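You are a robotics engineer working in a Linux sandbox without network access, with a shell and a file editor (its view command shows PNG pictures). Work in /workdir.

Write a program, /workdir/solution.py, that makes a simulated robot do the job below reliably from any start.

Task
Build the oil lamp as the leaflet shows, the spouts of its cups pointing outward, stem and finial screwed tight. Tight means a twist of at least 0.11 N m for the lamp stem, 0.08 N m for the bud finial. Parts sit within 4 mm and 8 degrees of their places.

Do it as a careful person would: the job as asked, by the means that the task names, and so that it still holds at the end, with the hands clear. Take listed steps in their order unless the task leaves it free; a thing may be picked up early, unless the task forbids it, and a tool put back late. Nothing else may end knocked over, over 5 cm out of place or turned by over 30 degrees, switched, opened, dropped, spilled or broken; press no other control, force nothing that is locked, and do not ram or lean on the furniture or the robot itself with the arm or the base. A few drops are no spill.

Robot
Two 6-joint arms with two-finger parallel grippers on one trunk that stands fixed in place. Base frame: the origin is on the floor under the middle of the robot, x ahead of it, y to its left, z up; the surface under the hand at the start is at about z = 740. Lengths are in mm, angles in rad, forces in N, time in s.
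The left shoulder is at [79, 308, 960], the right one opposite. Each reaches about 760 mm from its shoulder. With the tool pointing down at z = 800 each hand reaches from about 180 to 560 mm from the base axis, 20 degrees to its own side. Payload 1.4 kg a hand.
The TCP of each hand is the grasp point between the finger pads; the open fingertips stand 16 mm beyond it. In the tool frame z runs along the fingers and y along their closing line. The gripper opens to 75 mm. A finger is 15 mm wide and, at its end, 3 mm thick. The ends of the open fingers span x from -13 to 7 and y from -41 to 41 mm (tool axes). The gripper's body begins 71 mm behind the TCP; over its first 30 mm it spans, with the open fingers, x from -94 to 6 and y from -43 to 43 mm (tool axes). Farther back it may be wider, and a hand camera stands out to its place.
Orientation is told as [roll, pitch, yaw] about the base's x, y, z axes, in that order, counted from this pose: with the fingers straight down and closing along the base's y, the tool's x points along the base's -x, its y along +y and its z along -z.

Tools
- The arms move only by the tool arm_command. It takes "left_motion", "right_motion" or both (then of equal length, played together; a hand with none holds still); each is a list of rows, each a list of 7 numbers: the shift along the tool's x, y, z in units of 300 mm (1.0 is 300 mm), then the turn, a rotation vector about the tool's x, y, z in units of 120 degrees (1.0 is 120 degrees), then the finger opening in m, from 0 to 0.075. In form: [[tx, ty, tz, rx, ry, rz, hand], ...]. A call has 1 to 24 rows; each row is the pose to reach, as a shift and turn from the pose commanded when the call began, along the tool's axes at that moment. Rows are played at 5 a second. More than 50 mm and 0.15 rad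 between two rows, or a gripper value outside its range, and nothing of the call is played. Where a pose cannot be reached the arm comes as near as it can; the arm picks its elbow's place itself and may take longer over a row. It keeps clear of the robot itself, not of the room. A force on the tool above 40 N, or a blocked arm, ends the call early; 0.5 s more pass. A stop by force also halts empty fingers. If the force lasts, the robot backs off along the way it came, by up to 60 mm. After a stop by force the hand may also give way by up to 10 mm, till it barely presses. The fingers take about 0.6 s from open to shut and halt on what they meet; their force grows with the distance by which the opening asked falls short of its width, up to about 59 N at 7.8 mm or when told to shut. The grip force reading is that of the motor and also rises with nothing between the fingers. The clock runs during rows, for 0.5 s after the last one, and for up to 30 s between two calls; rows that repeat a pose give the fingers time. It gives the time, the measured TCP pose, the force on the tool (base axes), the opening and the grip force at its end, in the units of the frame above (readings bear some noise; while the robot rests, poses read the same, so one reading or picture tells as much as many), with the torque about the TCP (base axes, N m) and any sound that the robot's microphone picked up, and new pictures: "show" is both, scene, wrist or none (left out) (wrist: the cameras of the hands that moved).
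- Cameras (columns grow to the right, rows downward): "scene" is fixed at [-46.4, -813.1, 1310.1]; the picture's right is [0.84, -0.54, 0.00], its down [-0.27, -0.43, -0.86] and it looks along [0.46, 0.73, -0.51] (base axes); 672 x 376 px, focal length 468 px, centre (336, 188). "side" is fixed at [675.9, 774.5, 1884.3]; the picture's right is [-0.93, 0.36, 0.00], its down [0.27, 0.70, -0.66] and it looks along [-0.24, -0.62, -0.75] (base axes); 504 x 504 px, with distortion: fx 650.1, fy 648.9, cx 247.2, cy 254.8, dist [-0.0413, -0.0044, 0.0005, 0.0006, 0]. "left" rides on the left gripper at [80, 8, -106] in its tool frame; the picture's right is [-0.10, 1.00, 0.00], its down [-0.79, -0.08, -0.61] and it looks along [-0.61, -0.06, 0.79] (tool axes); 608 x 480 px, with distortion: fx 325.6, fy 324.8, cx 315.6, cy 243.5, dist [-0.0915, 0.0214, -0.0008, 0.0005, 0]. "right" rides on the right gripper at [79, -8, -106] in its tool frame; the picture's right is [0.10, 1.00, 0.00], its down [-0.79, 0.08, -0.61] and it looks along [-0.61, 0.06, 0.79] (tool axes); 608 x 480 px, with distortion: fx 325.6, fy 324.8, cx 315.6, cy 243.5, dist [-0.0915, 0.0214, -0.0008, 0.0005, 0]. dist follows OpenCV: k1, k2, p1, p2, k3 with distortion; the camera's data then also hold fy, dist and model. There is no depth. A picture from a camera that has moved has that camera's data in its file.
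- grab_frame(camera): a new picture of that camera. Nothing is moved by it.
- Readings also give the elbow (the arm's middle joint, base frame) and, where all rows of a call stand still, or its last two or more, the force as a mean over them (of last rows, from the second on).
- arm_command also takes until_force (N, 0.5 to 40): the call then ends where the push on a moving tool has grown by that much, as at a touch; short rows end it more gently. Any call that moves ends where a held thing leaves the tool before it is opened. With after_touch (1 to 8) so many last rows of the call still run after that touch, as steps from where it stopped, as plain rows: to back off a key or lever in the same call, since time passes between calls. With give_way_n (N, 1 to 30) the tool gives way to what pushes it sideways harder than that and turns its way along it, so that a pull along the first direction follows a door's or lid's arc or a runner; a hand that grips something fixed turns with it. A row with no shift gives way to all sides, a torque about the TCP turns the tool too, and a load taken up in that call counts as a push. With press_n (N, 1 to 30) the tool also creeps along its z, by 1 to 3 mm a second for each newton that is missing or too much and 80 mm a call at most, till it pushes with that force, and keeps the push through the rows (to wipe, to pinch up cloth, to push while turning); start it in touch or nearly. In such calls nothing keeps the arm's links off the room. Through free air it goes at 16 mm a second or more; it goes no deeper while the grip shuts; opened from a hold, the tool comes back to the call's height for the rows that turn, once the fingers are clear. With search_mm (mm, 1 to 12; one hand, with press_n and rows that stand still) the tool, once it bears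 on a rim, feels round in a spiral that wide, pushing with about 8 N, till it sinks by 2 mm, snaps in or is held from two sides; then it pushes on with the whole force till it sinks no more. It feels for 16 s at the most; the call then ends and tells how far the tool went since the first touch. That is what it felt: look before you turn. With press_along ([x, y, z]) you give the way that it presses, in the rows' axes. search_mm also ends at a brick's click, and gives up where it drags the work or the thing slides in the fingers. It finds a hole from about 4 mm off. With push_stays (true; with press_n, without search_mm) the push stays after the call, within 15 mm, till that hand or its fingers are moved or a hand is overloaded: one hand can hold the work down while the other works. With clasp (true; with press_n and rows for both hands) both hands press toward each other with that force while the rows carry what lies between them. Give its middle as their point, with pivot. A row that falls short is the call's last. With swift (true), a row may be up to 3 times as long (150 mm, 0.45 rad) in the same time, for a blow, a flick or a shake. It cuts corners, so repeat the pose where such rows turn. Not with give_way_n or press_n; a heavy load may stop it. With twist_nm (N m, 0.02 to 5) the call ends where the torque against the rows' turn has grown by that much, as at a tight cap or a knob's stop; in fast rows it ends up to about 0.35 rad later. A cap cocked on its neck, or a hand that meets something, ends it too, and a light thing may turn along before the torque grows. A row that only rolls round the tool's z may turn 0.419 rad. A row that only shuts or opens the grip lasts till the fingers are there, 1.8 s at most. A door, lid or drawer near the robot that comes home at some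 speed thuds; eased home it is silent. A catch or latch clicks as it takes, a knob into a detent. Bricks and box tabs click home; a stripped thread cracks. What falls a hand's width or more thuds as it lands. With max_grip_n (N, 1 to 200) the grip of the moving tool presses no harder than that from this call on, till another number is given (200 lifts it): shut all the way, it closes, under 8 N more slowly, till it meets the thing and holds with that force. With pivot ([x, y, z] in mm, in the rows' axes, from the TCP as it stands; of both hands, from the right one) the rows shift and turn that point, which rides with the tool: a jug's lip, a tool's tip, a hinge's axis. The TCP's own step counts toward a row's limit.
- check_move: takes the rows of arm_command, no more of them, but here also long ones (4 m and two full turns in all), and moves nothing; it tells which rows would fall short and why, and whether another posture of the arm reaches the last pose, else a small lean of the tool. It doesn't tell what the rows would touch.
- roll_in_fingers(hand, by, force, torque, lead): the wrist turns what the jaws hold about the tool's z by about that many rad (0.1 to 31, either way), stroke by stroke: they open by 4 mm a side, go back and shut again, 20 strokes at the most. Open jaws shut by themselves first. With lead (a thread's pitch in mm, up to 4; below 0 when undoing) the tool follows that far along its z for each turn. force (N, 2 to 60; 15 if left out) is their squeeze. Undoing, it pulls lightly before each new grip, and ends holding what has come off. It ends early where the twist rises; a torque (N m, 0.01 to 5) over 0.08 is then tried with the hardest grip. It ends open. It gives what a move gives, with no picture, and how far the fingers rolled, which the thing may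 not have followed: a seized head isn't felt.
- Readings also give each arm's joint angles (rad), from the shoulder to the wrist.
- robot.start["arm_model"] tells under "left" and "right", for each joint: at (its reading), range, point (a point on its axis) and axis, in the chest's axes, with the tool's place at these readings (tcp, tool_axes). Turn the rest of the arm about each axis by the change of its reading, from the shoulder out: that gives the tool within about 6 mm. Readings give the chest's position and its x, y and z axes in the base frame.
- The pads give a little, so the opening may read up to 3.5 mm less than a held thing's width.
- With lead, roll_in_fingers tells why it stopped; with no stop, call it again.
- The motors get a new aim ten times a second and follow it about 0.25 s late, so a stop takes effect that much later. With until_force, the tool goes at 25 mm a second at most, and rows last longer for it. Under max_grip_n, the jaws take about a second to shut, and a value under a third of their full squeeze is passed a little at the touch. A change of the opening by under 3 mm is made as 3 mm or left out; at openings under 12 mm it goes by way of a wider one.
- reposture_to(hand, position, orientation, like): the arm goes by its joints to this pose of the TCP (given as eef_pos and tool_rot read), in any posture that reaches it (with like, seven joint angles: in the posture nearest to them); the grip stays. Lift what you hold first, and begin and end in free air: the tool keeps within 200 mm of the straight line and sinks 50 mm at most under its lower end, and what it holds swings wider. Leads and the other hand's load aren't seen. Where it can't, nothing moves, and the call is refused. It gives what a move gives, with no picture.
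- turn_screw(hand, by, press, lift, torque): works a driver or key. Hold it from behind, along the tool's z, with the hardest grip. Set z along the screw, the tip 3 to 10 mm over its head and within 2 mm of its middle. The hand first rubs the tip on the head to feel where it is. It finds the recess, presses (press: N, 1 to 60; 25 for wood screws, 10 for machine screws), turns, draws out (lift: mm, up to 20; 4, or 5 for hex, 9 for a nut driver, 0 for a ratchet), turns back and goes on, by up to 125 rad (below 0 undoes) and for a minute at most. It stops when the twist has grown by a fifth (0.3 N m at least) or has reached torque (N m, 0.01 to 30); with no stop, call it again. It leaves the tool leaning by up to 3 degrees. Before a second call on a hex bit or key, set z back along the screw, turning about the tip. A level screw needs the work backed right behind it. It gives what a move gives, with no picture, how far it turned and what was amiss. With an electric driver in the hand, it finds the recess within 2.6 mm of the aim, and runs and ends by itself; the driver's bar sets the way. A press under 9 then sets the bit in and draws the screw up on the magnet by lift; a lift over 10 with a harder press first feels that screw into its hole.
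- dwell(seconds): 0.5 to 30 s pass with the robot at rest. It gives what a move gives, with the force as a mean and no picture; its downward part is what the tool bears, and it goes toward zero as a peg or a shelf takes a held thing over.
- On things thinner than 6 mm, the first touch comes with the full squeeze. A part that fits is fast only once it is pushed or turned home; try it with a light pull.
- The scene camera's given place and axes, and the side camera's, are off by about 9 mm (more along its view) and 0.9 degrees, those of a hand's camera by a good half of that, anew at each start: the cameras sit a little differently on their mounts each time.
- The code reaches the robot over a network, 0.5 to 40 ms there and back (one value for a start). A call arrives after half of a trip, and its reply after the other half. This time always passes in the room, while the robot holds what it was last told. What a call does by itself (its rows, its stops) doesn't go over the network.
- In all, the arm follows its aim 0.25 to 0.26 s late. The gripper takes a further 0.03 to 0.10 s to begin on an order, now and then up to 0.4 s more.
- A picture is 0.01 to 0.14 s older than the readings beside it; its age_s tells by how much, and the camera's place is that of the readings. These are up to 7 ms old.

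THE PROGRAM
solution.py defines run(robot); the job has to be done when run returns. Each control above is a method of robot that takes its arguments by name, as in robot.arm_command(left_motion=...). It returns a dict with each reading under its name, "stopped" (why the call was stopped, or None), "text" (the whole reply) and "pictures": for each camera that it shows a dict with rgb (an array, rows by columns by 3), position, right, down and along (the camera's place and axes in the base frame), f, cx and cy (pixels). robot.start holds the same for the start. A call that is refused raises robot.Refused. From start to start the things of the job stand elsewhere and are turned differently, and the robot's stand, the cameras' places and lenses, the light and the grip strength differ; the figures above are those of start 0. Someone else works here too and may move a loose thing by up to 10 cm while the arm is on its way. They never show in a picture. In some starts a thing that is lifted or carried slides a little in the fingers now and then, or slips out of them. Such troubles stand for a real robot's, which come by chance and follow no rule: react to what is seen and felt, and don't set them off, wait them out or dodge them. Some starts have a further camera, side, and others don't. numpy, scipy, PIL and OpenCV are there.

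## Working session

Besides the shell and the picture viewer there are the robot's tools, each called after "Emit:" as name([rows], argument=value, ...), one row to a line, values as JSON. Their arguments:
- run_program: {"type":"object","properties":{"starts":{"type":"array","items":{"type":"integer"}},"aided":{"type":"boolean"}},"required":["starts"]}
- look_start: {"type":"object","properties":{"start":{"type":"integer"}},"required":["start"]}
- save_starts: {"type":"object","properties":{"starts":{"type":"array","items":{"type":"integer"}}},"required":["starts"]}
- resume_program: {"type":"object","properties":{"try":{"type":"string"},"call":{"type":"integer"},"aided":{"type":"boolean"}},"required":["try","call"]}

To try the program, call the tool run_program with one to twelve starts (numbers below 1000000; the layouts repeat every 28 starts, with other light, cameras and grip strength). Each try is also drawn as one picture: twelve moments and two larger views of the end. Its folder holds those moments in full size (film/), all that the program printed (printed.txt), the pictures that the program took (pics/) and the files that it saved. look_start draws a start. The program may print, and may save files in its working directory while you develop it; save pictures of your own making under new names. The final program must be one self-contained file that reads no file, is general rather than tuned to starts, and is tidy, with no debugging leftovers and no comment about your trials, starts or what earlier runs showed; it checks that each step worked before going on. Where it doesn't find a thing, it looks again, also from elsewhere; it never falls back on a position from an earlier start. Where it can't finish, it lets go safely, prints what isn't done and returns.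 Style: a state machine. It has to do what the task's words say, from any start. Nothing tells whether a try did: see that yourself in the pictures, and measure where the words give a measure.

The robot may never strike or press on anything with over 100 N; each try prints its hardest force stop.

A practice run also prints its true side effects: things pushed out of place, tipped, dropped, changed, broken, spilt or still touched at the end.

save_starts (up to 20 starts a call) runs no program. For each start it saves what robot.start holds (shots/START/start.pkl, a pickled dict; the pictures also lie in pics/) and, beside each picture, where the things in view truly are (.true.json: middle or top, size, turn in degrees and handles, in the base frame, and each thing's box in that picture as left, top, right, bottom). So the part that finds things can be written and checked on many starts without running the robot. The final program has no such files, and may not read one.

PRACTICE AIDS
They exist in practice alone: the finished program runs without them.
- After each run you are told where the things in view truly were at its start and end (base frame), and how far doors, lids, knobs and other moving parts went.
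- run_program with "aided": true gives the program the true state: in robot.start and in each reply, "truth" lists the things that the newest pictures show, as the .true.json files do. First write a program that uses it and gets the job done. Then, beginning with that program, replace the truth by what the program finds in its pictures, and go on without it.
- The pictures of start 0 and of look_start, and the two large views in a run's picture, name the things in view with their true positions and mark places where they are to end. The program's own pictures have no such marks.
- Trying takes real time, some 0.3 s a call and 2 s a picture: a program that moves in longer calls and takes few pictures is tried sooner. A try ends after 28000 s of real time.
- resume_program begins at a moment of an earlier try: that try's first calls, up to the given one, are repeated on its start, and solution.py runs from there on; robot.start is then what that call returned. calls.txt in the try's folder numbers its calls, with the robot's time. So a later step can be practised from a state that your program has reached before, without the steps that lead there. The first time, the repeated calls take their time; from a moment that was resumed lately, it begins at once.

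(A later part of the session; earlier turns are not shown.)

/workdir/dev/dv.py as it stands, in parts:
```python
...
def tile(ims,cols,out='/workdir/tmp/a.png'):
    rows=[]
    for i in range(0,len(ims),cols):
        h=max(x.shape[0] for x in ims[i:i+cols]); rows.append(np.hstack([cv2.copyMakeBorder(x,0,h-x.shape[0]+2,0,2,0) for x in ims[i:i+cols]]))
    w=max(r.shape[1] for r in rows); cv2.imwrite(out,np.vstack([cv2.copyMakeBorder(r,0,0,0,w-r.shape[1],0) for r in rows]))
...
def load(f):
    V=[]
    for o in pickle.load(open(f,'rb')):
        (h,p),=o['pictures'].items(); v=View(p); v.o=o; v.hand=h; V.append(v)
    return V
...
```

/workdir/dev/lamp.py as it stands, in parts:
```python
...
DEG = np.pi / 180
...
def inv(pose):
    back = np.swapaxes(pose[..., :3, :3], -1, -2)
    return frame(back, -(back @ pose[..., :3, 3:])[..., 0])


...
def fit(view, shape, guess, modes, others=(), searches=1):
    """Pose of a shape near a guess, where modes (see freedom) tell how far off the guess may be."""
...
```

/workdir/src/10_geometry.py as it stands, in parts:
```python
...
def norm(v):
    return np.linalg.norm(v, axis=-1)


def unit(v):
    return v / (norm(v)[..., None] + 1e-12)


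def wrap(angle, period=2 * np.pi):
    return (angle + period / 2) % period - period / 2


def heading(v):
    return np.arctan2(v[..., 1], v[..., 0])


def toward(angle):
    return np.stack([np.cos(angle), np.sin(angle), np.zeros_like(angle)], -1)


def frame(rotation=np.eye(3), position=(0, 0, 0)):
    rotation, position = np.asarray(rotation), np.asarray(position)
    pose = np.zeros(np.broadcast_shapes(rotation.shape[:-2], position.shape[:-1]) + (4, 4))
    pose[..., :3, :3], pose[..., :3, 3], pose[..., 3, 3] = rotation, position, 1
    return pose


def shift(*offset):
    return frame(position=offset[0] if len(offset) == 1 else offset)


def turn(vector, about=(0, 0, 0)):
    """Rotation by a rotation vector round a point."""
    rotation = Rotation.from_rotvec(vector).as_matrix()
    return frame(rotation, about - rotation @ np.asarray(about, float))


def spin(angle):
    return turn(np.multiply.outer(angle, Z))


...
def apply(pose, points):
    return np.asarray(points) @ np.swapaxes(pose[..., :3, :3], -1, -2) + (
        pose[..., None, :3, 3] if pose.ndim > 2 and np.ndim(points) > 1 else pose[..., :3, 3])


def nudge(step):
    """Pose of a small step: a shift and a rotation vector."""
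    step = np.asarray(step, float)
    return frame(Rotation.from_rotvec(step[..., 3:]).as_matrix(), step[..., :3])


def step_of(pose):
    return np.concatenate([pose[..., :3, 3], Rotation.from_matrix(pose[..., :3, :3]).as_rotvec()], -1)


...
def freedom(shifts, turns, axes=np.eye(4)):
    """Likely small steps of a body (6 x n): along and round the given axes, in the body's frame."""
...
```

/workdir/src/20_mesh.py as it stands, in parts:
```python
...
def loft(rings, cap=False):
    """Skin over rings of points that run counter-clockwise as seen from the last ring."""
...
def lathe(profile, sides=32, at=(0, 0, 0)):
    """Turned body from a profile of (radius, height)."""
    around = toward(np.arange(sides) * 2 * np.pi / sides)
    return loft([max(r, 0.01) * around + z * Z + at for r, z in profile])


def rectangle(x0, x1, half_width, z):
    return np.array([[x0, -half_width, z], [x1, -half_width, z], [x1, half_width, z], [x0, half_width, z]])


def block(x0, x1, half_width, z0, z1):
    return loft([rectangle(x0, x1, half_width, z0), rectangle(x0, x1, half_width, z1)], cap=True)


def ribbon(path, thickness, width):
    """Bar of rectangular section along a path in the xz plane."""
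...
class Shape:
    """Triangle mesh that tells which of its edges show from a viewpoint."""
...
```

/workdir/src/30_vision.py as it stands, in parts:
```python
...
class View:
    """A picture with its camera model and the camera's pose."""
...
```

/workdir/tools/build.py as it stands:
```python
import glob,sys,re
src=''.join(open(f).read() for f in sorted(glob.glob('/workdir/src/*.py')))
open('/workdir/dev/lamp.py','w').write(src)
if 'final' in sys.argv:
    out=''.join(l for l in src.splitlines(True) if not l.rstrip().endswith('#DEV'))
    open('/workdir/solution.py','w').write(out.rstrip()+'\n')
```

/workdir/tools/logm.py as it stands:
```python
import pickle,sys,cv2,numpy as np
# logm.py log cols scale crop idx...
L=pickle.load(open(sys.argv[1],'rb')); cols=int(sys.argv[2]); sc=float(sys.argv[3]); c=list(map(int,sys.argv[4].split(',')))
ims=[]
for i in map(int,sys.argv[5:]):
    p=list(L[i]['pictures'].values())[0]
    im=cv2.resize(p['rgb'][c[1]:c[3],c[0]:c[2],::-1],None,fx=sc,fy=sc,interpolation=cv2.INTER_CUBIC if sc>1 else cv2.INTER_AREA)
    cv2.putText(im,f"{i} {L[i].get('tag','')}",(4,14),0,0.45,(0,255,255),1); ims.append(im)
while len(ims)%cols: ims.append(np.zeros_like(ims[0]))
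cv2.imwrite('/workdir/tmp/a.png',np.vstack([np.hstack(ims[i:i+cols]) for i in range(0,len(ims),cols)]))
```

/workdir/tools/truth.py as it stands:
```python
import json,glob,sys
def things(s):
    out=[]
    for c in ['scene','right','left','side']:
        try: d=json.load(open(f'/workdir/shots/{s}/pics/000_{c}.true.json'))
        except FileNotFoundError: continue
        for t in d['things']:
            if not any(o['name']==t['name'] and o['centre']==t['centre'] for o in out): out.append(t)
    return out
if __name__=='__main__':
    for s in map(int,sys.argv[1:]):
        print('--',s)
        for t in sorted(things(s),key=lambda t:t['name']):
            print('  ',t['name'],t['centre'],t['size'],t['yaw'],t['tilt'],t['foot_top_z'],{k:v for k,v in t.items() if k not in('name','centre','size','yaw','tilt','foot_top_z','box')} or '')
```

View /workdir/tmp/a.png

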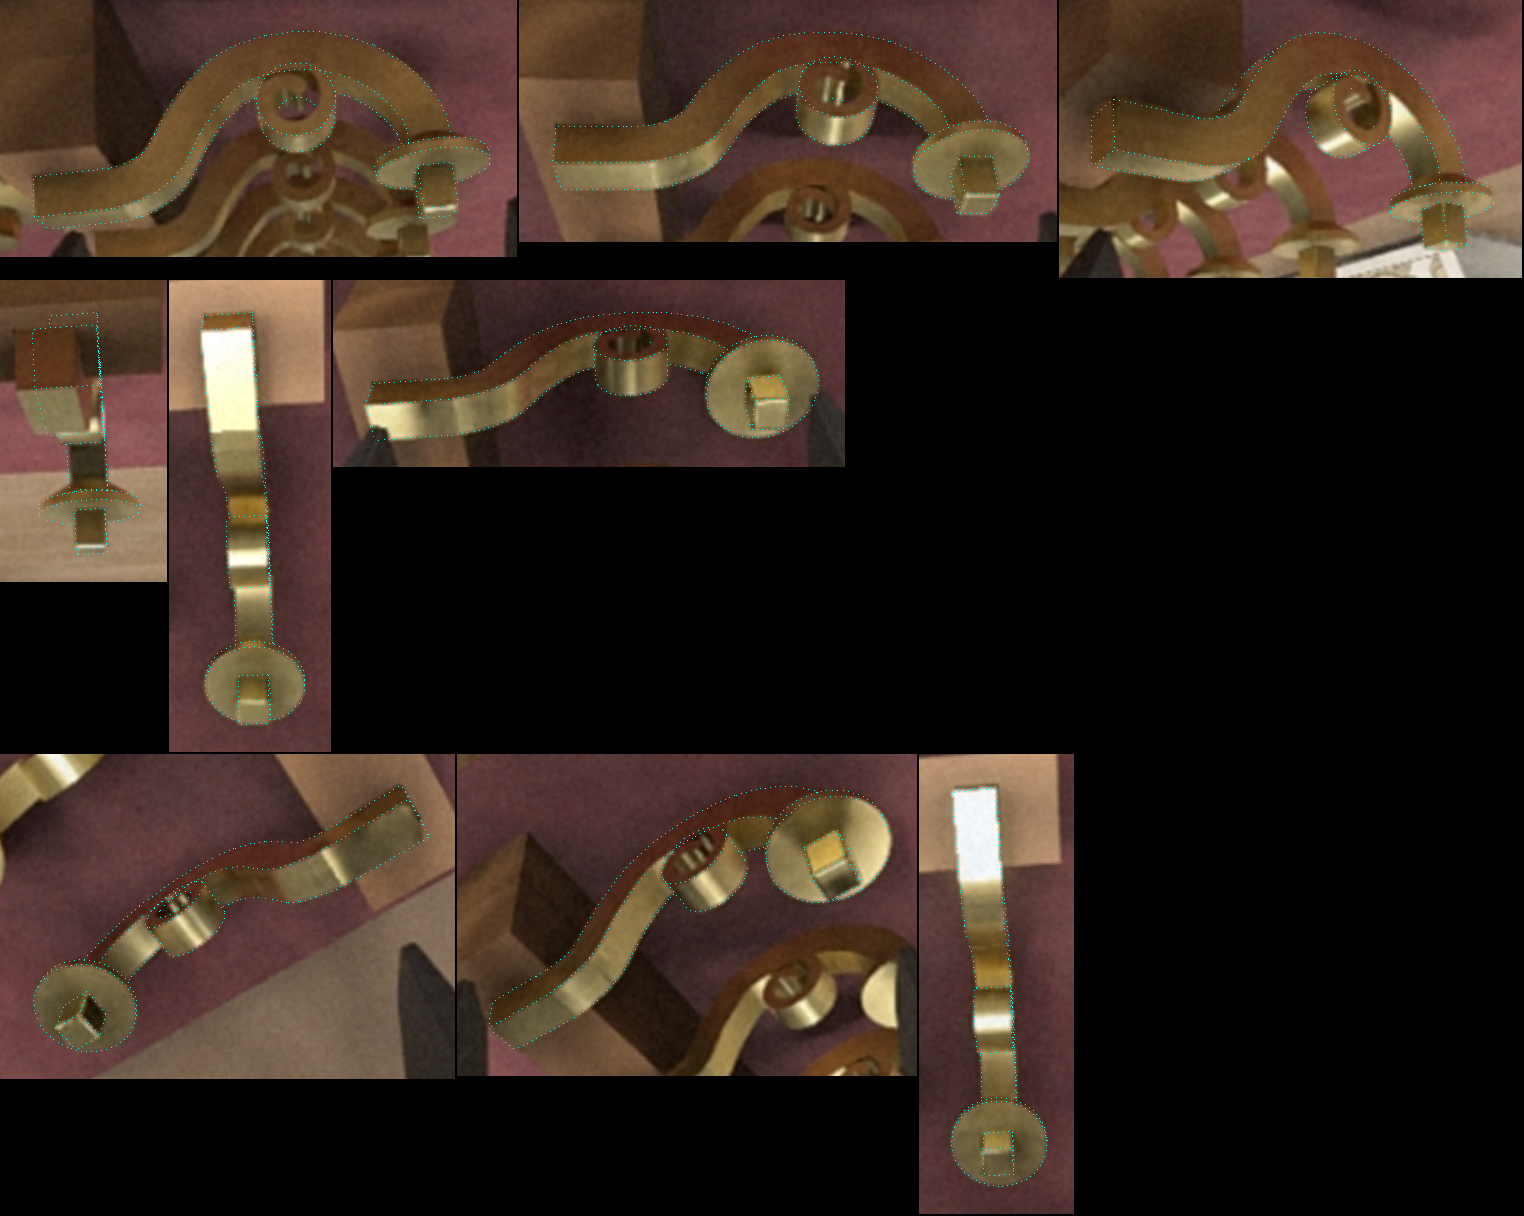

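```bash
cd /workdir && python tmp/t5.py 2>&1 | grep -A1 flex | cut -c1-220; python - <<'E'
import pickle
d=pickle.load(open('/workdir/shots/0/start.pkl','rb'))
print([k for k in d]); print({k:v for k,v in d['pictures']['left'].items() if k!='rgb'}); print(d['arm_model']['left'])
import sys; sys.path.insert(0,'tools'); from truth import things
for s in range(28):
    T=things(s); b=[t for t in T if 'base' in t['name']][0]['centre']; print(s,b[:2],end='; ')
E
python tools/truth.py 19; python tools/logm.py data/close15.pkl 4 0.66 0,0,608,480 0 1 2 3
```

```text
9 right +play+flex 29 rms [0.62 0.62 0.43 0.32 0.23 0.3 ] off [ 0.03  1.32 -0.24  0.29  1.13 -2.07] cam [ 8.03  3.59 -5.11] [-0.85 -0.17 -0.48]
      play [ 0.09 -0.05  0.16 -0.13  0.01 -0.24] flex [-0.   -0.05 -0.03  0.21 -0.73 -0.04]
9 left offsets 22 rms [1.31 1.71 1.57 0.37 0.33 0.22] off [-1.6   1.11  0.48  1.43 -0.4  -1.15] cam [ 1.25 -0.96 -9.67] [-0.54  0.76  0.57]
--
9 left +play+flex 22 rms [1.   1.1  0.89 0.67 0.38 0.23] off [-1.78  4.48 -5.98  3.28 -0.64 -1.35] cam [  2.07  -2.21 -11.56] [-1.07  0.65  0.46]
      play [ 0.08 -0.3   0.62 -0.49 -0.13  0.1 ] flex [-0.   -0.23  0.83 -0.97 -2.34  0.13]
2 right offsets 26 rms [0.81 0.68 0.53 0.34 0.31 0.2 ] off [-0.04  0.26  0.29 -0.64 -0.43 -3.37] cam [-0.19 -3.15  2.17] [ 0.24 -0.61 -0.57]
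--
2 right +play+flex 26 rms [0.24 0.29 0.26 0.18 0.23 0.2 ] off [-0.08 -0.15 -0.23 -0.8  -0.48 -2.91] cam [-0.89 -2.45  2.02] [ 0.38 -0.48 -0.43]
      play [ 0.14 -0.02  0.11 -0.06  0.02  0.11] flex [0.   0.04 0.12 0.02 0.13 0.  ]
2 left offsets 26 rms [0.87 0.76 1.46 0.36 0.41 0.21] off [ 0.82 -0.79  0.66 -1.2   0.26 -3.98] cam [ 1.45  2.7  -5.32] [-0.56  0.37  0.36]
--
2 left +play+flex 26 rms [0.68 0.65 0.37 0.14 0.21 0.18] off [ 0.92 -3.4   4.21 -3.07  0.51 -3.56] cam [ 2.57  6.11 -4.08] [0.23 0.17 0.15]
      play [ 0.19 -0.04  0.08 -0.03  0.23  0.1 ] flex [ 0.    0.17 -0.32  0.52  0.31  0.22]
['stopped', 'text', 'time', 'left_eef_pos', 'left_tool_rot', 'left_contact_force', 'left_moment', 'left_opening', 'left_gripper_force', 'left_joint angles', 'left_elbow', 'right_eef_pos', 'right_tool_rot', 'right_contact_force', 'right_moment', 'right_opening', 'right_gripper_force', 'right_joint angles', 'right_elbow', 'chest position', 'chest axes', 'pictures', 'arm_model']
{'position': array([ 213.7,  421. , 1088.2]), 'right': array([ 0.089 ,  0.996 , -0.0047]), 'down': array([ 0.7956, -0.0683,  0.6019]), 'along': array([ 0.5992, -0.0572, -0.7985]), 'f': 325.6, 'cx': 315.6, 'cy': 243.5, 'fy': 324.8, 'dist': array([-0.0915,  0.0214, -0.0008,  0.0005,  0.    ]), 'model': 'radial', 'age_s': 0.03}
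{'at': [-0.3906, 0.11118, 0.0, 1.70292, 1.33989, 1.57394, -0.38083], 'range': [[-2.58309, 3.01942], [-1.53589, 2.05949], [0.0, 0.0], [0.03491, 3.05433], [-1.53589, 1.53589], [0.03491, 3.10669], [-2.05949, 2.05949]], 'point': [[60.0, 300.0, -40.9], [78.5, 307.6, 0.0], [78.5, 307.6, 0.0], [105.6, 318.7, 262.4], [338.8, 414.8, 261.6], [374.5, 429.5, 187.1], [337.5, 414.4, 152.3]], 'axis': [[0.0, 0.0, -1.0], [-0.3807, 0.9247, 0.0], [0.0, 0.0, 0.0], [-0.3807, 0.9247, 0.0], [-0.3807, 0.9247, 0.0], [0.9246, 0.3807, -0.0124], [0.0127, 0.0018, 0.9999]], 'slides': [False, False, False, False, False, False, False], 'tcp': [291.9, 413.7, 21.9], 'tool_axes': [[-0.9999, -0.0097, 0.0128], [-0.0097, 1.0, -0.0016], [-0.0127, -0.0018, -0.9999]]}
0 [375.0, -100.0]; 1 [475.0, 50.0]; 2 [425.0, 0.0]; 3 [475.0, 50.0]; 4 [475.0, -50.0]; -- 19
   bud finial [232.0, -692.0, 758.0] [22.0, 22.0, 43.0] -121.0 68 [740.0, 777.0] 
   lamp arm [699.0, -156.0, 780.0] [88.0, 22.0, 39.0] -45.0 2 [758.0, 801.0] 
   lamp arm [669.0, -185.0, 780.0] [88.0, 22.0, 39.0] -45.0 2 [758.0, 801.0] 
   lamp arm [639.0, -215.0, 780.0] [88.0, 22.0, 39.0] -45.0 2 [758.0, 801.0] 
   lamp arm [610.0, -245.0, 780.0] [88.0, 22.0, 39.0] -45.0 2 [758.0, 801.0] 
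   lamp arm [580.0, -274.0, 780.0] [88.0, 22.0, 39.0] -45.0 2 [758.0, 801.0] 
   lamp stem [555.0, -499.0, 754.0] [26.0, 26.0, 90.0] -15.0 104 [730.0, 777.0] 
   locking collar [571.0, -65.0, 757.0] [53.0, 53.0, 16.0] 12.0 0 [749.0, 765.0] 
   oil cup [171.0, -662.0, 754.0] [50.0, 42.0, 27.0] -59.0 61 [721.0, 787.0] 
   oil cup [487.0, -475.0, 762.0] [50.0, 42.0, 27.0] -136.0 0 [749.0, 776.0] 
   oil cup [94.0, -529.0, 762.0] [50.0, 42.0, 27.0] -154.0 0 [749.0, 776.0] 
   oil cup [223.0, -408.0, 762.0] [50.0, 42.0, 27.0] -139.0 0 [749.0, 776.0] 
   oil cup [277.0, -309.0, 762.0] [50.0, 42.0, 27.0] -53.0 0 [749.0, 776.0] 
   oil lamp base [442.0, -371.0, 805.0] [124.0, 124.0, 113.0] -135.0 0 [749.0, 862.0] 
   red felt board [435.0, -364.0, 762.0] [740.0, 320.0, 45.0] -135.0 0 [740.0, 785.0] 
   top dish [287.0, -618.0, 761.0] [84.0, 84.0, 24.0] -145.0 0 [749.0, 773.0] Traceback (most recent call last):
  File "<stdin>", line 6, in <module>
IndexError: list index out of range
```

View /workdir/tmp/a.png

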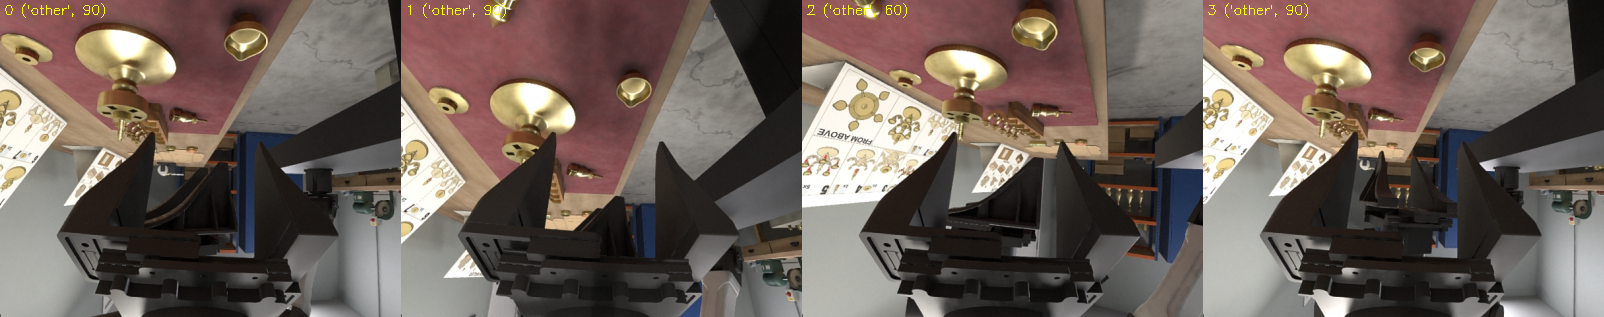

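```bash
cd /workdir && cat > src/25_parts.py <<'E'
# ---------------------------------------------------------------------------------------------
# The lamp's parts and the gripper
# ---------------------------------------------------------------------------------------------

TABLE, BOARD = 740.0, 749.0
HUB_TOP, SLOT_RADIUS, STUD_TOP = 78.2, 20.0, 113.0
PEG_AT, PAN_TOP, PEG_TOP = 72.3, 5.6, 14.2
SLOTS = np.arange(5) * 72 * DEG


def base_shape():
    body = lathe([(0, 0), (62, 0), (62, 8.9), (21, 26), (12.5, 40), (12.5, 42), (15.8, 45), (15.8, 48), (12, 52),
                  (12, 61.2), (30, 61.2), (30, HUB_TOP), (11, HUB_TOP), (11, 86.8), (3.1, 86.8),
                  (3.1, STUD_TOP), (0, STUD_TOP)], 48)
    mouths = [apply(spin(angle), rectangle(14.85, 25.05, 4.12, HUB_TOP + 0.01)) for angle in SLOTS]
    return Shape([body], [(mouth[i - 1], mouth[i]) for mouth in mouths for i in range(4)], crease=60)


def arm_shape():
    """The origin is where the tenon meets the shoulder, and x runs out to the peg."""
    bar = ribbon([(-4.7, 4.1), (7.5, 4.1), (10.5, 4.1), (13.6, 3.9), (16.7, 2.9), (19.4, 1), (21.3, -1.3), (23, -4),
                  (24.8, -7), (27.3, -10.7), (30.4, -14.2), (34.2, -17.2), (38.5, -19.1), (43, -20), (47.8, -20.2),
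                  (52.5, -19.6), (57, -18.2), (61.2, -16.2), (64.9, -13.3), (68.2, -9.7), (70.6, -5.9),
                  (71.6, -2.5), (71.6, 3.6)], 8.15, 8.15)
    scroll = lathe([(4.2, -4.1), (7.6, -4.1), (7.6, 4.1), (4.2, 4.1), (4.2, -4.1)], 20)
    return Shape([bar, (apply(shift(47.3, 0, -10) @ turn(X * np.pi / 2), scroll[0]), scroll[1]),
                  lathe([(0, 1.6), (5, 1.6), (11, 3.6), (11, PAN_TOP), (0, PAN_TOP)], 24, (PEG_AT, 0, 0)),
                  block(PEG_AT - 3.25, PEG_AT + 3.25, 3.25, PAN_TOP, PEG_TOP)])


def cup_shape():
    """The spout points along x."""
    angles = np.r_[np.arange(-40, 40, 5), np.arange(40, 320, 10)] * DEG
    spout = 7.5 * np.exp(-(wrap(angles) / (17.6 * DEG)) ** 2)
    profile = [(0.01, 0, 0), (10.75, 0, 0), (10.75, 8.2, 0), (20.25, 18.1, 0.36), (21, 27, 1), (19.3, 27, 1),
               (18.55, 19.1, 0.36), (14, 15, 0), (0.01, 15, 0)]
    return Shape([loft([(r + part * spout)[:, None] * toward(angles) + z * Z for r, z, part in profile])])


def finger_shape(opening):
    sections = [(-61.85, 6.04, -90, 21.7, 4.2), (-47.1, 6.67, -61.1, 19.4, 2.95), (-10.7, 6.11, -29.75, 6.65, 1.05),
                (2.77, 6.48, -16.46, 4.95, 0), (16, 6.24, -4.38, 2.77, 0)]
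    points, faces = loft([np.array([[back, 0, z], [front, 0, z], [front, thick, z], [back, min(thick, 6), z]])
                          + Y * (opening / 2 + relief) for z, front, back, thick, relief in sections], cap=True)
    return Shape([(points, faces), (points * [1, -1, 1], faces[:, ::-1])], crease=60, brass=False)


BASE, ARM, CUP = base_shape(), arm_shape(), cup_shape()
COLLAR = Shape([lathe([(4.3, 0), (26.5, 0), (26.5, 2.6), (12.9, 5.1), (12.3, 16), (4.3, 16), (4.3, 0)])])
DISH = Shape([lathe([(3.25, 0), (28, 0), (42, 9), (42, 10.5), (25, 2.5), (9, 2.5), (9, 24), (3.25, 24), (3.25, 0)], 48)])
STEM = Shape([lathe([(0, 0), (13, 0), (13, 13), (9, 15), (9, 17), (12, 26), (12, 28), (7, 46), (7, 52), (11.5, 54),
                     (11.5, 58), (2.5, 58), (2.5, 90), (0, 90)], 24)])
FINIAL = Shape([lathe([(0, 0), (11, 0), (11, 10.5), (6, 13.5), (6, 15), (11, 22.6), (11, 25.5), (0, 43)], 24)])


E
cat > src/40_hand.py <<'E'
# ---------------------------------------------------------------------------------------------
# One arm: kinematics, calibration and moves
# ---------------------------------------------------------------------------------------------

DOWN = np.diag([-1.0, 1.0, -1.0, 1.0])
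OPEN = 75.0


class Kinematics:
    """Forward and closed-form inverse kinematics of the six moving joints."""

    def __init__(self, model, chest):
        moving = np.flatnonzero(np.diff(model["range"])[:, 0] > 0)
        self.at, self.range = np.array(model["at"])[moving], np.array(model["range"])[moving]
        self.points, self.axes = np.array(model["point"])[moving] + chest, unit(np.array(model["axis"])[moving])
        self.home = frame(Rotation.from_matrix(np.transpose(model["tool_axes"])).as_matrix(), model["tcp"] + chest)
        along = np.linalg.lstsq(np.c_[self.axes[4], -self.axes[5]], self.points[5] - self.points[4], rcond=None)[0]
        wrist = self.points[4] + along[0] * self.axes[4]
        self.wrist = apply(inv(self.home), wrist)
        self.offset = norm((self.points[1] - self.points[0])[:2])
        self.links = norm(np.diff(np.r_[self.points[1:4], [wrist]], axis=0))
        at_home = self.angles(self.home)[0]
        self.sense = np.sign(np.diag(wrap(self.angles(self.forward(self.at + 0.02 * np.eye(6)))[0] - at_home)))
        self.zero = self.at - self.sense * at_home

    def chain(self, joints):
        """How each link has moved from home."""
        moves = [np.eye(4)]
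        for point, axis, angle in zip(self.points, self.axes, (joints - self.at).T):
            moves.append(moves[-1] @ turn(np.multiply.outer(angle, axis), point))
        return moves[1:]

    def forward(self, joints):
        return self.chain(joints)[-1] @ self.home

    def jacobian(self, joints):
        """Small step of the tool, in its own frame, for each joint's turn."""
        return step_of(inv(self.forward(joints)) @ self.forward(joints + 1e-5 * np.eye(6))).T / 1e-5

    def weight(self, joints):
        """Rough torque of gravity on each joint, in N m."""
        moves = self.chain(joints)
        middles = [self.points[0], self.points[1:3].mean(0), self.points[2:4].mean(0), self.points[4], self.points[5],
                   apply(self.home, [-40, 0, -95])]
        masses = [0, 1.5, 1.0, 0.45, 0.4, 0.7]
        return np.stack([sum(np.cross(apply(moves[k], middles[k]) - apply(moves[j], self.points[j]),
                                      -9.81e-3 * masses[k] * Z) * (moves[j][..., :3, :3] @ self.axes[j])
                             for k in range(j, 6)).sum(-1) for j in range(6)], -1)

    def angles(self, tool):
        upper, fore, short = self.links
        wrist = apply(tool, self.wrist) - [*self.points[0, :2], self.points[1, 2]]
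        azimuth = heading(wrist)
        out, side = toward(azimuth), toward(azimuth + np.pi / 2)
        pitch = np.arctan2(tool[..., 2, 2], (tool[..., :3, 2] * out).sum(-1))
        far = norm(wrist[..., :2]) - self.offset - short * np.cos(pitch)
        high = wrist[..., 2] - short * np.sin(pitch)
        span = np.hypot(far, high)
        elbow = np.arccos(np.clip((span ** 2 - upper ** 2 - fore ** 2) / (2 * upper * fore), -1, 1))
        shoulder = np.arctan2(high, far) + np.arctan2(fore * np.sin(elbow), upper + fore * np.cos(elbow))
        top = np.multiply.outer(np.cos(pitch), Z) - np.sin(pitch)[..., None] * out
        roll = np.arctan2((top * tool[..., :3, 1]).sum(-1), -(top * tool[..., :3, 0]).sum(-1))
        swing = np.arcsin(np.clip((tool[..., :3, 2] * side).sum(-1), -1, 1))
        return np.stack([azimuth, shoulder, elbow, wrap(shoulder - elbow - pitch), swing, roll], -1), upper + fore - span

    def inverse(self, tool):
        """Joints for a tool pose, and how far they stay from their limits (below 0: out of reach)."""
        angles, slack = self.angles(tool)
        joints = self.zero + self.sense * angles
        room = np.minimum(joints - self.range[:, 0], self.range[:, 1] - joints).min(-1)
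        return joints, np.minimum(room, slack / 100)


class Interrupted(Exception):
    """A step did not go as planned."""


class Hand:
    """An arm with its gripper and camera. Poses are true ones, as far as the calibration knows."""

    DRAG = np.array([0.007, 0.018, 0.014, 0.013, 0.010, 0.012])

    def __init__(self, robot, name):
        self.robot, self.name, self.reply = robot, name, robot.start
        self.kinematics = Kinematics(robot.start["arm_model"][name], np.array(robot.start["chest position"]))
        self.shoulder = self.kinematics.points[0] * [1, 1, 0]
        self.given_mount = inv(self.read_pose()) @ View(robot.start["pictures"][name]).given
        self.errors = np.zeros(16)
        self.aim = self.joints
        self.synced = False
        self.asked = OPEN

    # Calibration: joint zeros (6), the camera's seat (6) and the sag of joints 2 to 5 (4).

    def deviation(self, joints, errors=None):
        errors = self.errors if errors is None else errors
        return errors[:6] + np.r_[0, errors[12:], 0] * self.kinematics.weight(joints)

    def mount(self, errors=None):
        return self.given_mount @ nudge((self.errors if errors is None else errors)[6:12])

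    def tool_at(self, joints, errors=None):
        return self.kinematics.forward(joints + self.deviation(joints, errors))

    def joints_for(self, tool):
        joints, room = self.kinematics.inverse(tool)
        joints = joints - self.deviation(joints)
        limits = self.kinematics.range
        return joints, np.minimum(room, np.minimum(joints - limits[:, 0], limits[:, 1] - joints).min(-1))

    # Readings

    def reading(self, what):
        return self.reply[f"{self.name}_{what}"]

    def read_pose(self):
        return frame(Rotation.from_euler("xyz", self.reading("tool_rot")).as_matrix(), self.reading("eef_pos")) @ DOWN

    @property
    def joints(self):
        return self.kinematics.inverse(self.read_pose())[0]

    @property
    def tool(self):
        return self.tool_at(self.joints)

    def look(self):
        return self.view_of(self.robot.grab_frame(camera=self.name)["pictures"][self.name])

    def view_of(self, picture):
        view = View(picture)
        view.joints = self.kinematics.inverse(view.given @ inv(self.given_mount))[0]
        view.opening, view.last_row = self.reading("opening"), 345
        self.locate(view)
        return view

    def locate(self, view):
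        view.tool = self.tool_at(view.joints)
        view.pose = view.tool @ self.mount()
        view.blockers = [(finger_shape(view.opening), view.tool)]

    # Moves

    def command(self, steps, **options):
        """Plays small steps (n x 6) from the commanded pose."""
        rows = np.c_[steps / np.repeat([300, 120 * DEG], 3), np.full(len(steps), self.asked / 1000)]
        self.reply = self.robot.arm_command(**{self.name + "_motion": rows.tolist()}, **options)
        trouble = self.reply["stopped"] or next((key for key in self.reply if "out of reach" in key), None)
        if trouble or set(options) - {"max_grip_n"}:
            self.synced = False
        return trouble

    def sync(self):
        """Makes the commanded pose known again; needs free air."""
        if not self.synced:
            pose = self.read_pose()
            self.aim = self.joints
            self.reply = self.robot.reposture_to(
                hand=self.name, position=pose[:3, 3].tolist(),
                orientation=Rotation.from_matrix((pose @ DOWN)[:3, :3]).as_euler("xyz").tolist(),
                like=list(self.reading("joint angles")))
            self.synced = True

    def play(self, aims, hold=1):
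        """Leads the motors through these joint angles."""
        aims = np.r_[aims, np.tile(aims[-1], (hold, 1))]
        for first in range(0, len(aims), 24):
            part = aims[first:first + 24]
            trouble = self.command(step_of(inv(self.kinematics.forward(self.aim)) @ self.kinematics.forward(part)))
            self.aim = part[-1] if not trouble else self.joints
            if trouble:
                raise Interrupted(trouble)

    def follow(self, path, pace=40.0, hold=1):
        """Runs along joint angles, with the aim ahead of each joint by what its friction takes."""
        path = np.r_[[self.joints], path]
        lead, aims = self.aim - path[0], [self.aim]
        for before, after in zip(path, path[1:]):
            lead = np.clip(lead + 4 * (after - before), -self.DRAG, self.DRAG)
            goal = np.clip(after + lead, *(self.kinematics.range + [0.01, -0.01]).T)
            between = np.linspace(aims[-1], goal, 9)
            poses = self.kinematics.forward(between)
            steps = step_of(inv(poses[:-1]) @ poses[1:])
            count = 8 * max(norm(steps[:, :3]).max() / pace, norm(steps[:, 3:]).max() / 0.14)
            aims += list(np.linspace(aims[-1], goal, int(count) + 2)[1:])
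        self.play(np.array(aims[1:]), hold)

    def line(self, tool, pace=15.0, hold=1):
        """Moves the tool straight to a pose."""
        start = self.tool
        step = step_of(inv(start) @ tool)
        count = int(max(norm(step[:3]) / pace, norm(step[3:]) / 0.12)) + 1
        joints, room = self.joints_for(start @ nudge(np.linspace(0, 1, count + 1)[1:, None] * step))
        if room.min() < -0.005:
            raise Interrupted("out of reach")
        self.follow(joints, 45.0, hold)

    def grip(self, opening, **options):
        self.asked = float(np.clip(opening, 0, OPEN))
        self.command(np.zeros((2, 6)), **options)
        return self.reading("opening")


def calibrate(hands, sightings, fingers, places):
    """Fits the hands' errors and the base's places (x, y, turn) to what the cameras saw.

    A sighting is (hand, place's index, joints, base in the camera's frame, whitening matrix);
    fingers holds (hand, tool in the camera's frame, whitening matrix).
    """
    spread = np.r_[np.array([0.7, 1, 1, 1.2, 1, 3]) * DEG, 4, 4, 6, [0.5 * DEG] * 3, np.array([0.05, 0.1, 0.3, 0.3]) * DEG]
    seen = [[np.array(column) for column in zip(*(s[1:] for s in sightings if s[0] is hand))] for hand in hands]

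    def misfit(values):
        errors, spots = values[:16 * len(hands)].reshape(-1, 16) * spread, values[16 * len(hands):].reshape(-1, 3)
        bases = shift(np.c_[spots[:, :2], np.full(len(spots), BOARD)]) @ spin(spots[:, 2])
        parts = [values[:16 * len(hands)]]
        for hand, error, data in zip(hands, errors, seen):
            parts += [white @ step_of(inv(local) @ inv(hand.mount(error))) for who, local, white in fingers if who is hand]
            if data:
                index, joints, local, white = data
                off = step_of(inv(local) @ inv(hand.tool_at(joints, error) @ hand.mount(error)) @ bases[index])
                off = (white @ off[..., None])[..., 0]
                parts.append((off / (1 + (norm(off)[:, None] / 5) ** 2) ** 0.25).ravel())
        return np.concatenate(parts)

    start = np.r_[np.ravel([hand.errors / spread for hand in hands]), np.ravel(places)]
    values = least_squares(misfit, start, x_scale="jac", max_nfev=8).x
    for hand, errors in zip(hands, values[:16 * len(hands)].reshape(-1, 16)):
        hand.errors = errors * spread
    return list(values[16 * len(hands):].reshape(-1, 3))


def whitening(information, slack):
    """Matrix that scales a fit's error to unit size, allowing for slack (modes) besides the picture's noise."""
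    covariance = np.linalg.inv(information + 1e-6 * np.eye(6)) * 4 + slack @ slack.T
    return np.linalg.cholesky(np.linalg.inv(covariance)).T


E
python tools/build.py
cat > dev/ex.py <<'E'
"helpers for aided experiments"
from dv import *
def P(p,yaw=0,tilt=0,az=None):
    az=yaw if az is None else az
    return shift(p)@turn(-tilt*DEG*toward(np.array((az+90)*DEG)))@spin(yaw*DEG)@DOWN
def tr(o,name): return [t for t in o.get('truth') or [] if name in t['name']]
def aim_at(h,target,dist,yaw,tilt,az=None):
    R=P([0,0,0],yaw,tilt,az); c=R@h.mount()
    return shift(np.array(target)-c[:3,3]-dist*unit(c[:3,2]-0.25*c[:3,1]))@R
def goto(h,M,hold=2):
    q,r=h.joints_for(M)
    if r<0.0: raise Interrupted(f'unreachable {M[:3,3]}')
    h.sync(); h.follow(q[None],hold=hold)
def finger_fit(h,v):
    b=v.blockers; v.blockers=[]
    f=fit(v,b[0][0],v.tool,freedom([4,4,6],.6*DEG,h.mount()),searches=2); v.blockers=b
    return (h,inv(v.pose)@f.pose,whitening(f.information,freedom(.3,.2*DEG))),f.score
def base_pose(p): return shift(p[0],p[1],BOARD)@spin(p[2])
def fmt(M): s=step_of(M); return f'{s[:3]} {s[3:]/DEG}'
def quick_cal(h,place,n=10):
    S=[];F=[];places=[np.array(place,float)]; c=np.array([*place[:2],800]); az=heading(c-h.shoulder)/DEG; rng=np.random.default_rng(0); k=0
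    while len(S)<n and k<300:
        k+=1; M=aim_at(h,c,rng.uniform(230,300),az+rng.uniform(-100,100),rng.uniform(-8,25),az+rng.uniform(-60,60))
        if h.joints_for(M)[1]<0.05 or M[2,3]<895: continue
        goto(h,M); v=h.look()
        if len(F)<3:
            f,sc=finger_fit(h,v); F.append(f); print('finger',sc,fmt(inv(h.given_mount)@inv(f[1])))
            places=calibrate([h],S,F,places); h.locate(v)
        g=base_pose(places[0]); w=1 if len(S)>2 else 3
        f=fit(v,BASE,g,freedom(4*w,1*DEG*w,shift(0,0,50)),searches=2); print('base',f.score,f.count,fmt(inv(g)@f.pose))
        if f.score>0.4:
            S.append((h,0,v.joints,inv(v.pose)@f.pose,whitening(f.information,freedom(.5,.15*DEG,inv(f.pose)@v.tool))))
            t=time.time(); places=calibrate([h],S,F,places)
    print('errors',h.errors[:6]/DEG,h.errors[6:9],h.errors[9:]/DEG,places,time.time()-t)
    return places[0]
E
cat > solution.py <<'E'
import sys; sys.path.insert(0,'/workdir/dev')
from ex import *
def run(robot):
    sys.stdout=open('out.txt','w',buffering=1)
    h=Hand(robot,'left'); r=Hand(robot,'right')
    goto(r,P([200,-480,1000],-40))
    b=tr(robot.start,'lamp base')[0]['centre']
    p=quick_cal(h,[b[0],b[1],0]); print(b)
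    pickle.dump((h.errors,p,h.given_mount,robot.start['arm_model']),open('cal.pkl','wb'))
    h.sync(); print(h.aim)
E
```

```text
(no output)
```

Emit:
run_program(starts=[2], aided=true)

```text
start 2: the program ran to its end; ended at 35 s after 24 calls; force stops 0; side effects: none; picture: runs/013_start2/film.png
truly, at the start (base frame, mm): lamp arm middle [454.0, 334.0, 780.0], turned 0.0 degrees; oil cup middle [270.0, -129.0, 762.0], turned 12.0 degrees; lamp arm middle [454.0, 292.0, 780.0], turned 0.0 degrees; oil cup middle [283.0, -387.0, 753.0], turned -146.0 degrees; lamp arm middle [454.0, 250.0, 780.0], turned 0.0 degrees; oil cup middle [502.0, -251.0, 762.0], turned 6.0 degrees; lamp arm middle [454.0, 208.0, 780.0], turned 0.0 degrees; oil cup middle [280.0, 55.0, 762.0], turned 37.0 degrees; lamp arm middle [454.0, 166.0, 780.0], turned 0.0 degrees; oil cup middle [499.0, -154.0, 762.0], turned -102.0 degrees; locking collar middle [580.0, 107.0, 756.0], turned -139.0 degrees; top dish middle [537.0, -363.0, 761.0], turned 11.0 degrees; lamp stem middle [544.0, 204.0, 761.0], turned 82.0 degrees; bud finial middle [406.0, -159.0, 760.0], turned 78.0 degrees; oil lamp base middle [425.0, 0.0, 805.0], turned -90.0 degrees; red felt board middle [415.0, 0.0, 762.0], turned -90.0 degrees
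truly, at the end (base frame, mm): lamp arm middle [454.0, 334.0, 780.0], turned 0.0 degrees; oil cup middle [270.0, -129.0, 762.0], turned 12.0 degrees; lamp arm middle [454.0, 292.0, 780.0], turned 0.0 degrees; oil cup middle [283.0, -387.0, 753.0], turned -146.0 degrees; lamp arm middle [454.0, 250.0, 780.0], turned 0.0 degrees; oil cup middle [502.0, -251.0, 762.0], turned 6.0 degrees; lamp arm middle [454.0, 208.0, 780.0], turned 0.0 degrees; oil cup middle [280.0, 55.0, 762.0], turned 37.0 degrees; lamp arm middle [454.0, 166.0, 780.0], turned 0.0 degrees; oil cup middle [499.0, -154.0, 762.0], turned -102.0 degrees; locking collar middle [580.0, 107.0, 756.0], turned -139.0 degrees; top dish middle [537.0, -363.0, 761.0], turned 11.0 degrees; lamp stem middle [544.0, 204.0, 761.0], turned 82.0 degrees; bud finial middle [406.0, -159.0, 760.0], turned 78.0 degrees; oil lamp base middle [425.0, 0.0, 805.0], turned -90.0 degrees; red felt board middle [415.0, 0.0, 762.0], turned -90.0 degrees
```

```bash
cd /workdir && cat runs/013_start2/out.txt; tail -5 runs/013_start2/calls.txt | cut -c1-200
```

```text
finger 0.687555486897294 [ 2.68  4.17 -5.97] [-0.12  0.15  0.19]
base 0.690967877421578 366 [-5.2  10.96 -3.51] [0.53 2.09 3.78]
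finger 0.6285422050394833 [ 2.59  4.06 -6.06] [-0.21  0.17  0.16]
base 0.6637734816806167 414 [-3.68 -1.76 -0.85] [ 0.7   1.39 -0.18]
finger 0.5475883750478661 [ 2.98  4.44 -6.01] [-0.07  0.02  0.04]
base 0.7215062362233 385 [-0.99 -1.99  0.67] [-0.88  0.79 -0.24]
base 0.6689591265351992 469 [ 1.36 -0.33  0.57] [-0.5   0.24  0.2 ]
base 0.7012247697009123 390 [-1.19 -2.65  1.54] [-0.62 -0.22 -0.11]
base 0.6756379389560534 390 [ 0.47  0.2  -0.45] [-0.38 -0.01  0.21]
base 0.6444002719249043 438 [-0.64  0.91 -0.51] [-0.19  0.23  0.15]
base 0.6895005435107252 402 [ 1.14 -0.21 -0.7 ] [-0.13  0.1   0.2 ]
base 0.7042373637618543 398 [-0.91 -0.18 -0.02] [-0.25  0.1  -0.08]
base 0.6602659878723142 451 [ 0.5  -0.18 -0.31] [-0.14  0.07  0.17]
errors [-0.    0.04 -0.1  -1.95  0.81 -3.24] [ 2.65  4.71 -5.97] [ 0.09  0.1   0.17 -0.01 -0.02  0.21  0.16] [array([435.14,   2.78,   0.  ])] 0.11942577362060547
[425.0, 0.0, 805.0]
[0.52 0.53 1.51 0.88 1.34 1.09]
20 27.0 s grab_frame
21 31.1 s arm_command
22 31.1 s grab_frame
23 35.0 s arm_command
24 35.0 s grab_frame
```

```bash
cd /workdir && python - <<'E'
import sys; sys.path.insert(0,'tools'); from truth import things
import numpy as np
for s in range(28):
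    T=things(s); b=[t for t in T if 'lamp base' in t['name']]
    b=b[0]['centre'][:2] if b else None
    print(s,b,' '.join(f"{t['name'].split()[-1][:3]}({t['centre'][0]:.0f},{t['centre'][1]:.0f}{','+str(t['tilt']) if t['tilt']>3 else ''})" for t in sorted(T,key=lambda t:t['name']) if any(k in t['name'] for k in('cup','collar','dish','stem','finial'))))
E
```

```text
0 [375.0, -100.0] fin(349,-474,68) ste(521,-118,82) col(301,123) cup(233,-79) cup(538,-293,64) cup(286,-332) cup(263,-208) cup(391,-331) dis(453,-438)
1 [475.0, 50.0] fin(364,85,90) ste(706,324,93) col(589,149) cup(590,-65) cup(435,-62) cup(449,-242) cup(379,-140) cup(387,-345) dis(607,-264)
2 [425.0, 0.0] fin(406,-159,90) ste(544,204,93) col(580,107,18) cup(270,-129) cup(283,-387) cup(502,-251) cup(280,55) cup(499,-154) dis(537,-363)
3 [475.0, 50.0] fin(500,-166,90) ste(319,27,93) col(650,152,10) cup(395,185) cup(375,-347) cup(655,-85,64) cup(602,47) cup(436,-147) dis(484,-344,11)
4 [475.0, -50.0] fin(595,90,90) ste(385,24,93) col(614,-20) cup(317,-340) cup(527,-443) cup(330,-441) cup(616,-227) cup(452,-222) dis(462,-312)
5 None fin(386,-483,85) ste(464,-236,93) col(435,197) cup(468,-495) cup(658,-259) cup(542,-437) cup(559,-208) cup(557,-295) dis(661,-88)
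6 [525.0, 100.0] fin(390,28,90) ste(387,407,93) col(465,351) cup(489,-187) cup(364,-151) cup(606,-42) cup(408,105) cup(653,66) dis(616,-155)
7 [425.0, 0.0] fin(522,115,90) ste(303,242,93) col(593,129,12) cup(424,-111) cup(306,3) cup(320,-194) cup(595,-176,64) cup(384,-315) dis(552,-333)
8 [425.0, 50.0] fin(536,-339,89) ste(303,254,93) col(537,116) cup(316,83) cup(299,-69) cup(541,-258) cup(599,-154) cup(273,12) dis(424,-137)
9 [375.0, 0.0] fin(262,-237,90) ste(477,-19,93) col(502,332) cup(566,-27,61) cup(545,-204) cup(230,-381) cup(480,-120) cup(349,-343) dis(485,-300)
10 [475.0, -50.0] fin(623,-33,90) ste(424,215,93) col(329,92) cup(313,-19) cup(322,-148) cup(432,-166) cup(641,-137) cup(359,-331) dis(581,-300)
11 [425.0, -50.0] fin(620,-17,90) ste(498,61,93) col(544,207) cup(312,4) cup(304,-88) cup(403,-172) cup(305,-182) cup(388,-434) dis(541,-380)
12 [425.0, 0.0] fin(307,20,90) ste(588,89,105) col(313,102) cup(518,-365) cup(374,-387) cup(570,-130) cup(543,-52) cup(331,-183) dis(598,-278,12)
13 [425.0, -50.0] fin(564,-177,89) ste(408,-157,93) col(337,212) cup(560,-29) cup(296,-119) cup(284,-290) cup(555,-105) cup(599,-260) dis(512,-407)
14 [425.0, -50.0] fin(451,-326,90) ste(252,128,83) col(265,-56) cup(411,-233) cup(397,-419) cup(269,-331) cup(395,-154) cup(532,-91) dis(537,-406)
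15 [475.0, 50.0] fin(479,-101,90) ste(392,248,93) col(599,38) cup(305,-346,61) cup(434,-322) cup(469,-188) cup(601,-155) cup(340,-24) dis(635,-272,20)
16 [475.0, -100.0] fin(609,-452,89) ste(357,-158,93) col(331,-60) cup(479,-237) cup(549,-344) cup(416,-221) cup(650,-376) cup(341,-340) dis(630,-246,25)
17 [475.0, -50.0] fin(433,-431,123) ste(516,-189,93) col(608,72) cup(334,-83) cup(352,-292) cup(559,-306) cup(434,-161) cup(496,-442) dis(592,-195)
18 None fin(560,-189,89) ste(653,242,93) col(305,163) cup(454,-392) cup(508,-244) cup(376,-289) cup(597,-18) cup(591,-299) dis(381,-134)
19 [442.0, -371.0] fin(232,-692,68) ste(555,-499,104) col(571,-65) cup(171,-662,61) cup(487,-475) cup(94,-529) cup(223,-408) cup(277,-309) dis(287,-618)
20 [375.0, -50.0] fin(473,57,90) ste(520,195,83) col(310,273) cup(251,59) cup(266,-16) cup(203,-449,61) cup(214,-154) cup(341,-392) dis(497,-330)
21 [475.0, 50.0] fin(607,27,89) ste(532,-62,93) col(600,380) cup(345,83) cup(525,-218) cup(580,-352,61) cup(593,-34) cup(344,-30) dis(400,-296)
22 [475.0, 100.0] fin(564,196,90) ste(629,278,105) col(407,277) cup(469,-21) cup(364,140) cup(613,-79) cup(594,120) cup(359,11) dis(423,-296,10)
23 [475.0, 50.0] fin(375,78,90) ste(420,200,93) col(392,270) cup(645,-210) cup(340,-97) cup(326,-348,61) cup(339,3) cup(458,-258) dis(465,-86)
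24 [475.0, -50.0] fin(349,-220,90) ste(450,-158,93) col(393,249) cup(608,-106) cup(339,3) cup(310,-397) cup(485,-228) cup(402,-442) dis(571,-406)
25 [425.0, -100.0] fin(249,-197,68) ste(335,-255,93) col(294,92) cup(365,-376) cup(469,-271) cup(416,-461) cup(267,-104) cup(277,-486) dis(519,-485,17)
26 None fin(497,-253,90) ste(379,172,91) col(468,181) cup(704,-191,62) cup(374,42) cup(635,-97) cup(416,-389) cup(686,-355,28) dis(509,-155)
27 [375.0, 50.0] fin(416,-38,90) ste(236,43,93) col(239,289) cup(328,-64) cup(386,-342) cup(240,-226) cup(501,88) cup(246,-39) dis(434,-201)
```

```bash
cd /workdir && cat >> dev/ex.py <<'E'
def setup(robot,cal):
    h=Hand(robot,'left'); h.errors,p,h.given_mount,m=pickle.load(open(cal,'rb')); h.kinematics=Kinematics(m['left'],np.array([0,0,960.])); h.aim=h.joints
    h.asked=OPEN if h.reading('gripper_force')<5 and h.reading('opening')>70 else (h.reading('opening') if h.reading('gripper_force')<5 else 0)
    return h,p
LOG=[]
def keep(v,tag,**kw):
    LOG.append(dict(tag=tag,pic=dict(rgb=v.rgb,f=v.focal[0],fy=v.focal[1],cx=v.middle[0]+.5,cy=v.middle[1]+.5,dist=v.dist,right=v.given[:3,0],down=v.given[:3,1],along=v.given[:3,2],position=v.given[:3,3]),pose=v.pose,tool=v.tool,opening=v.opening,**kw))
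    pickle.dump(LOG,open('views.pkl','wb'))
def views(f):
    V=[]
    for d in pickle.load(open(f,'rb')):
        v=View(d['pic'],d['pose']); v.tool=d['tool']; v.opening=d['opening']; v.last_row=345; v.blockers=[(finger_shape(v.opening),v.tool)]; v.d=d; V.append(v)
    return V
def settle(h,M,n=4,tol=0.7):
    for i in range(n):
        e=step_of(inv(M)@h.tool); print('   settle',e[:3],e[3:]/DEG)
        if norm(e[:3])<tol and norm(e[3:])<0.012: break
        if i==n-1: break
        d=h.joints_for(M)[0]-h.joints; off=h.aim-h.joints
        lead=np.where(abs(d)>0.003,np.where(off*np.sign(d)>0.8*h.DRAG,off,np.sign(d)*h.DRAG*0.9),off-d)
        h.play((h.joints+d+lead)[None],1)
def show(o,h,tag=''): print(tag,{k:v for k,v in o.items() if k not in('text','pictures','truth') and not k.startswith(('left','right','chest'))},'tool',h.tool[:3,3],'F',o['left_contact_force'],o['left_moment'],'open',o['left_opening'],o['left_gripper_force'])
E
cat > solution.py <<'E'
import sys; sys.path.insert(0,'/workdir/dev')
from ex import *
def run(robot):
    sys.stdout=open('out.txt','w',buffering=1)
    h=Hand(robot,'left'); r=Hand(robot,'right')
    goto(r,P([200,-480,1000],-40))
    b=tr(robot.start,'lamp base')[0]['centre']
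    p=quick_cal(h,[b[0],b[1],0],14); print(b)
    pickle.dump((h.errors,p,h.given_mount,robot.start['arm_model']),open('/workdir/tmp/cal27.pkl','wb'))
    B=base_pose(p)
    A=B@shift(-10.3,166,36)@turn(Y*2*DEG)
    G=shift(4,0,17.5)@DOWN
    h.asked=30
    for k,M in enumerate([P(A[:3,3]+[30,0,70],-40),A@shift(0,0,45)@G]):
        goto(h,M); v=h.look(); f=fit(v,ARM,A,freedom([4,4,2][:] if k==0 else 1.5,1*DEG,shift(ARM.centre)),searches=2); print('arm',f.score,fmt(inv(B)@f.pose)); A=f.pose; keep(v,'rack',M=A)
    h.line(A@shift(0,0,12)@G); settle(h,A@shift(0,0,12)@G)
    h.line(A@G,8); settle(h,A@G); keep(h.look(),'at',M=A)
    print(h.grip(0)); show(h.reply,h,'gripped'); H=inv(h.tool)@A; print(fmt(H)); keep(h.look(),'gripped',M=A)
    h.line(shift(0,0,20)@h.tool,5); show(h.reply,h,'lifted'); v=h.look(); keep(v,'lift',M=v.tool@H)
    h.line(shift(0,0,100)@h.tool); v=h.look(); keep(v,'high',M=v.tool@H)
    f=fit(v,ARM,v.tool@H,freedom(1.5,2*DEG)); print('held',f.score,fmt(inv(v.tool)@f.pose))
    o=h.robot.dwell(seconds=0.5)
    pickle.dump(H,open('/workdir/tmp/H.pkl','wb'))
E
```

```text
(no output)
```

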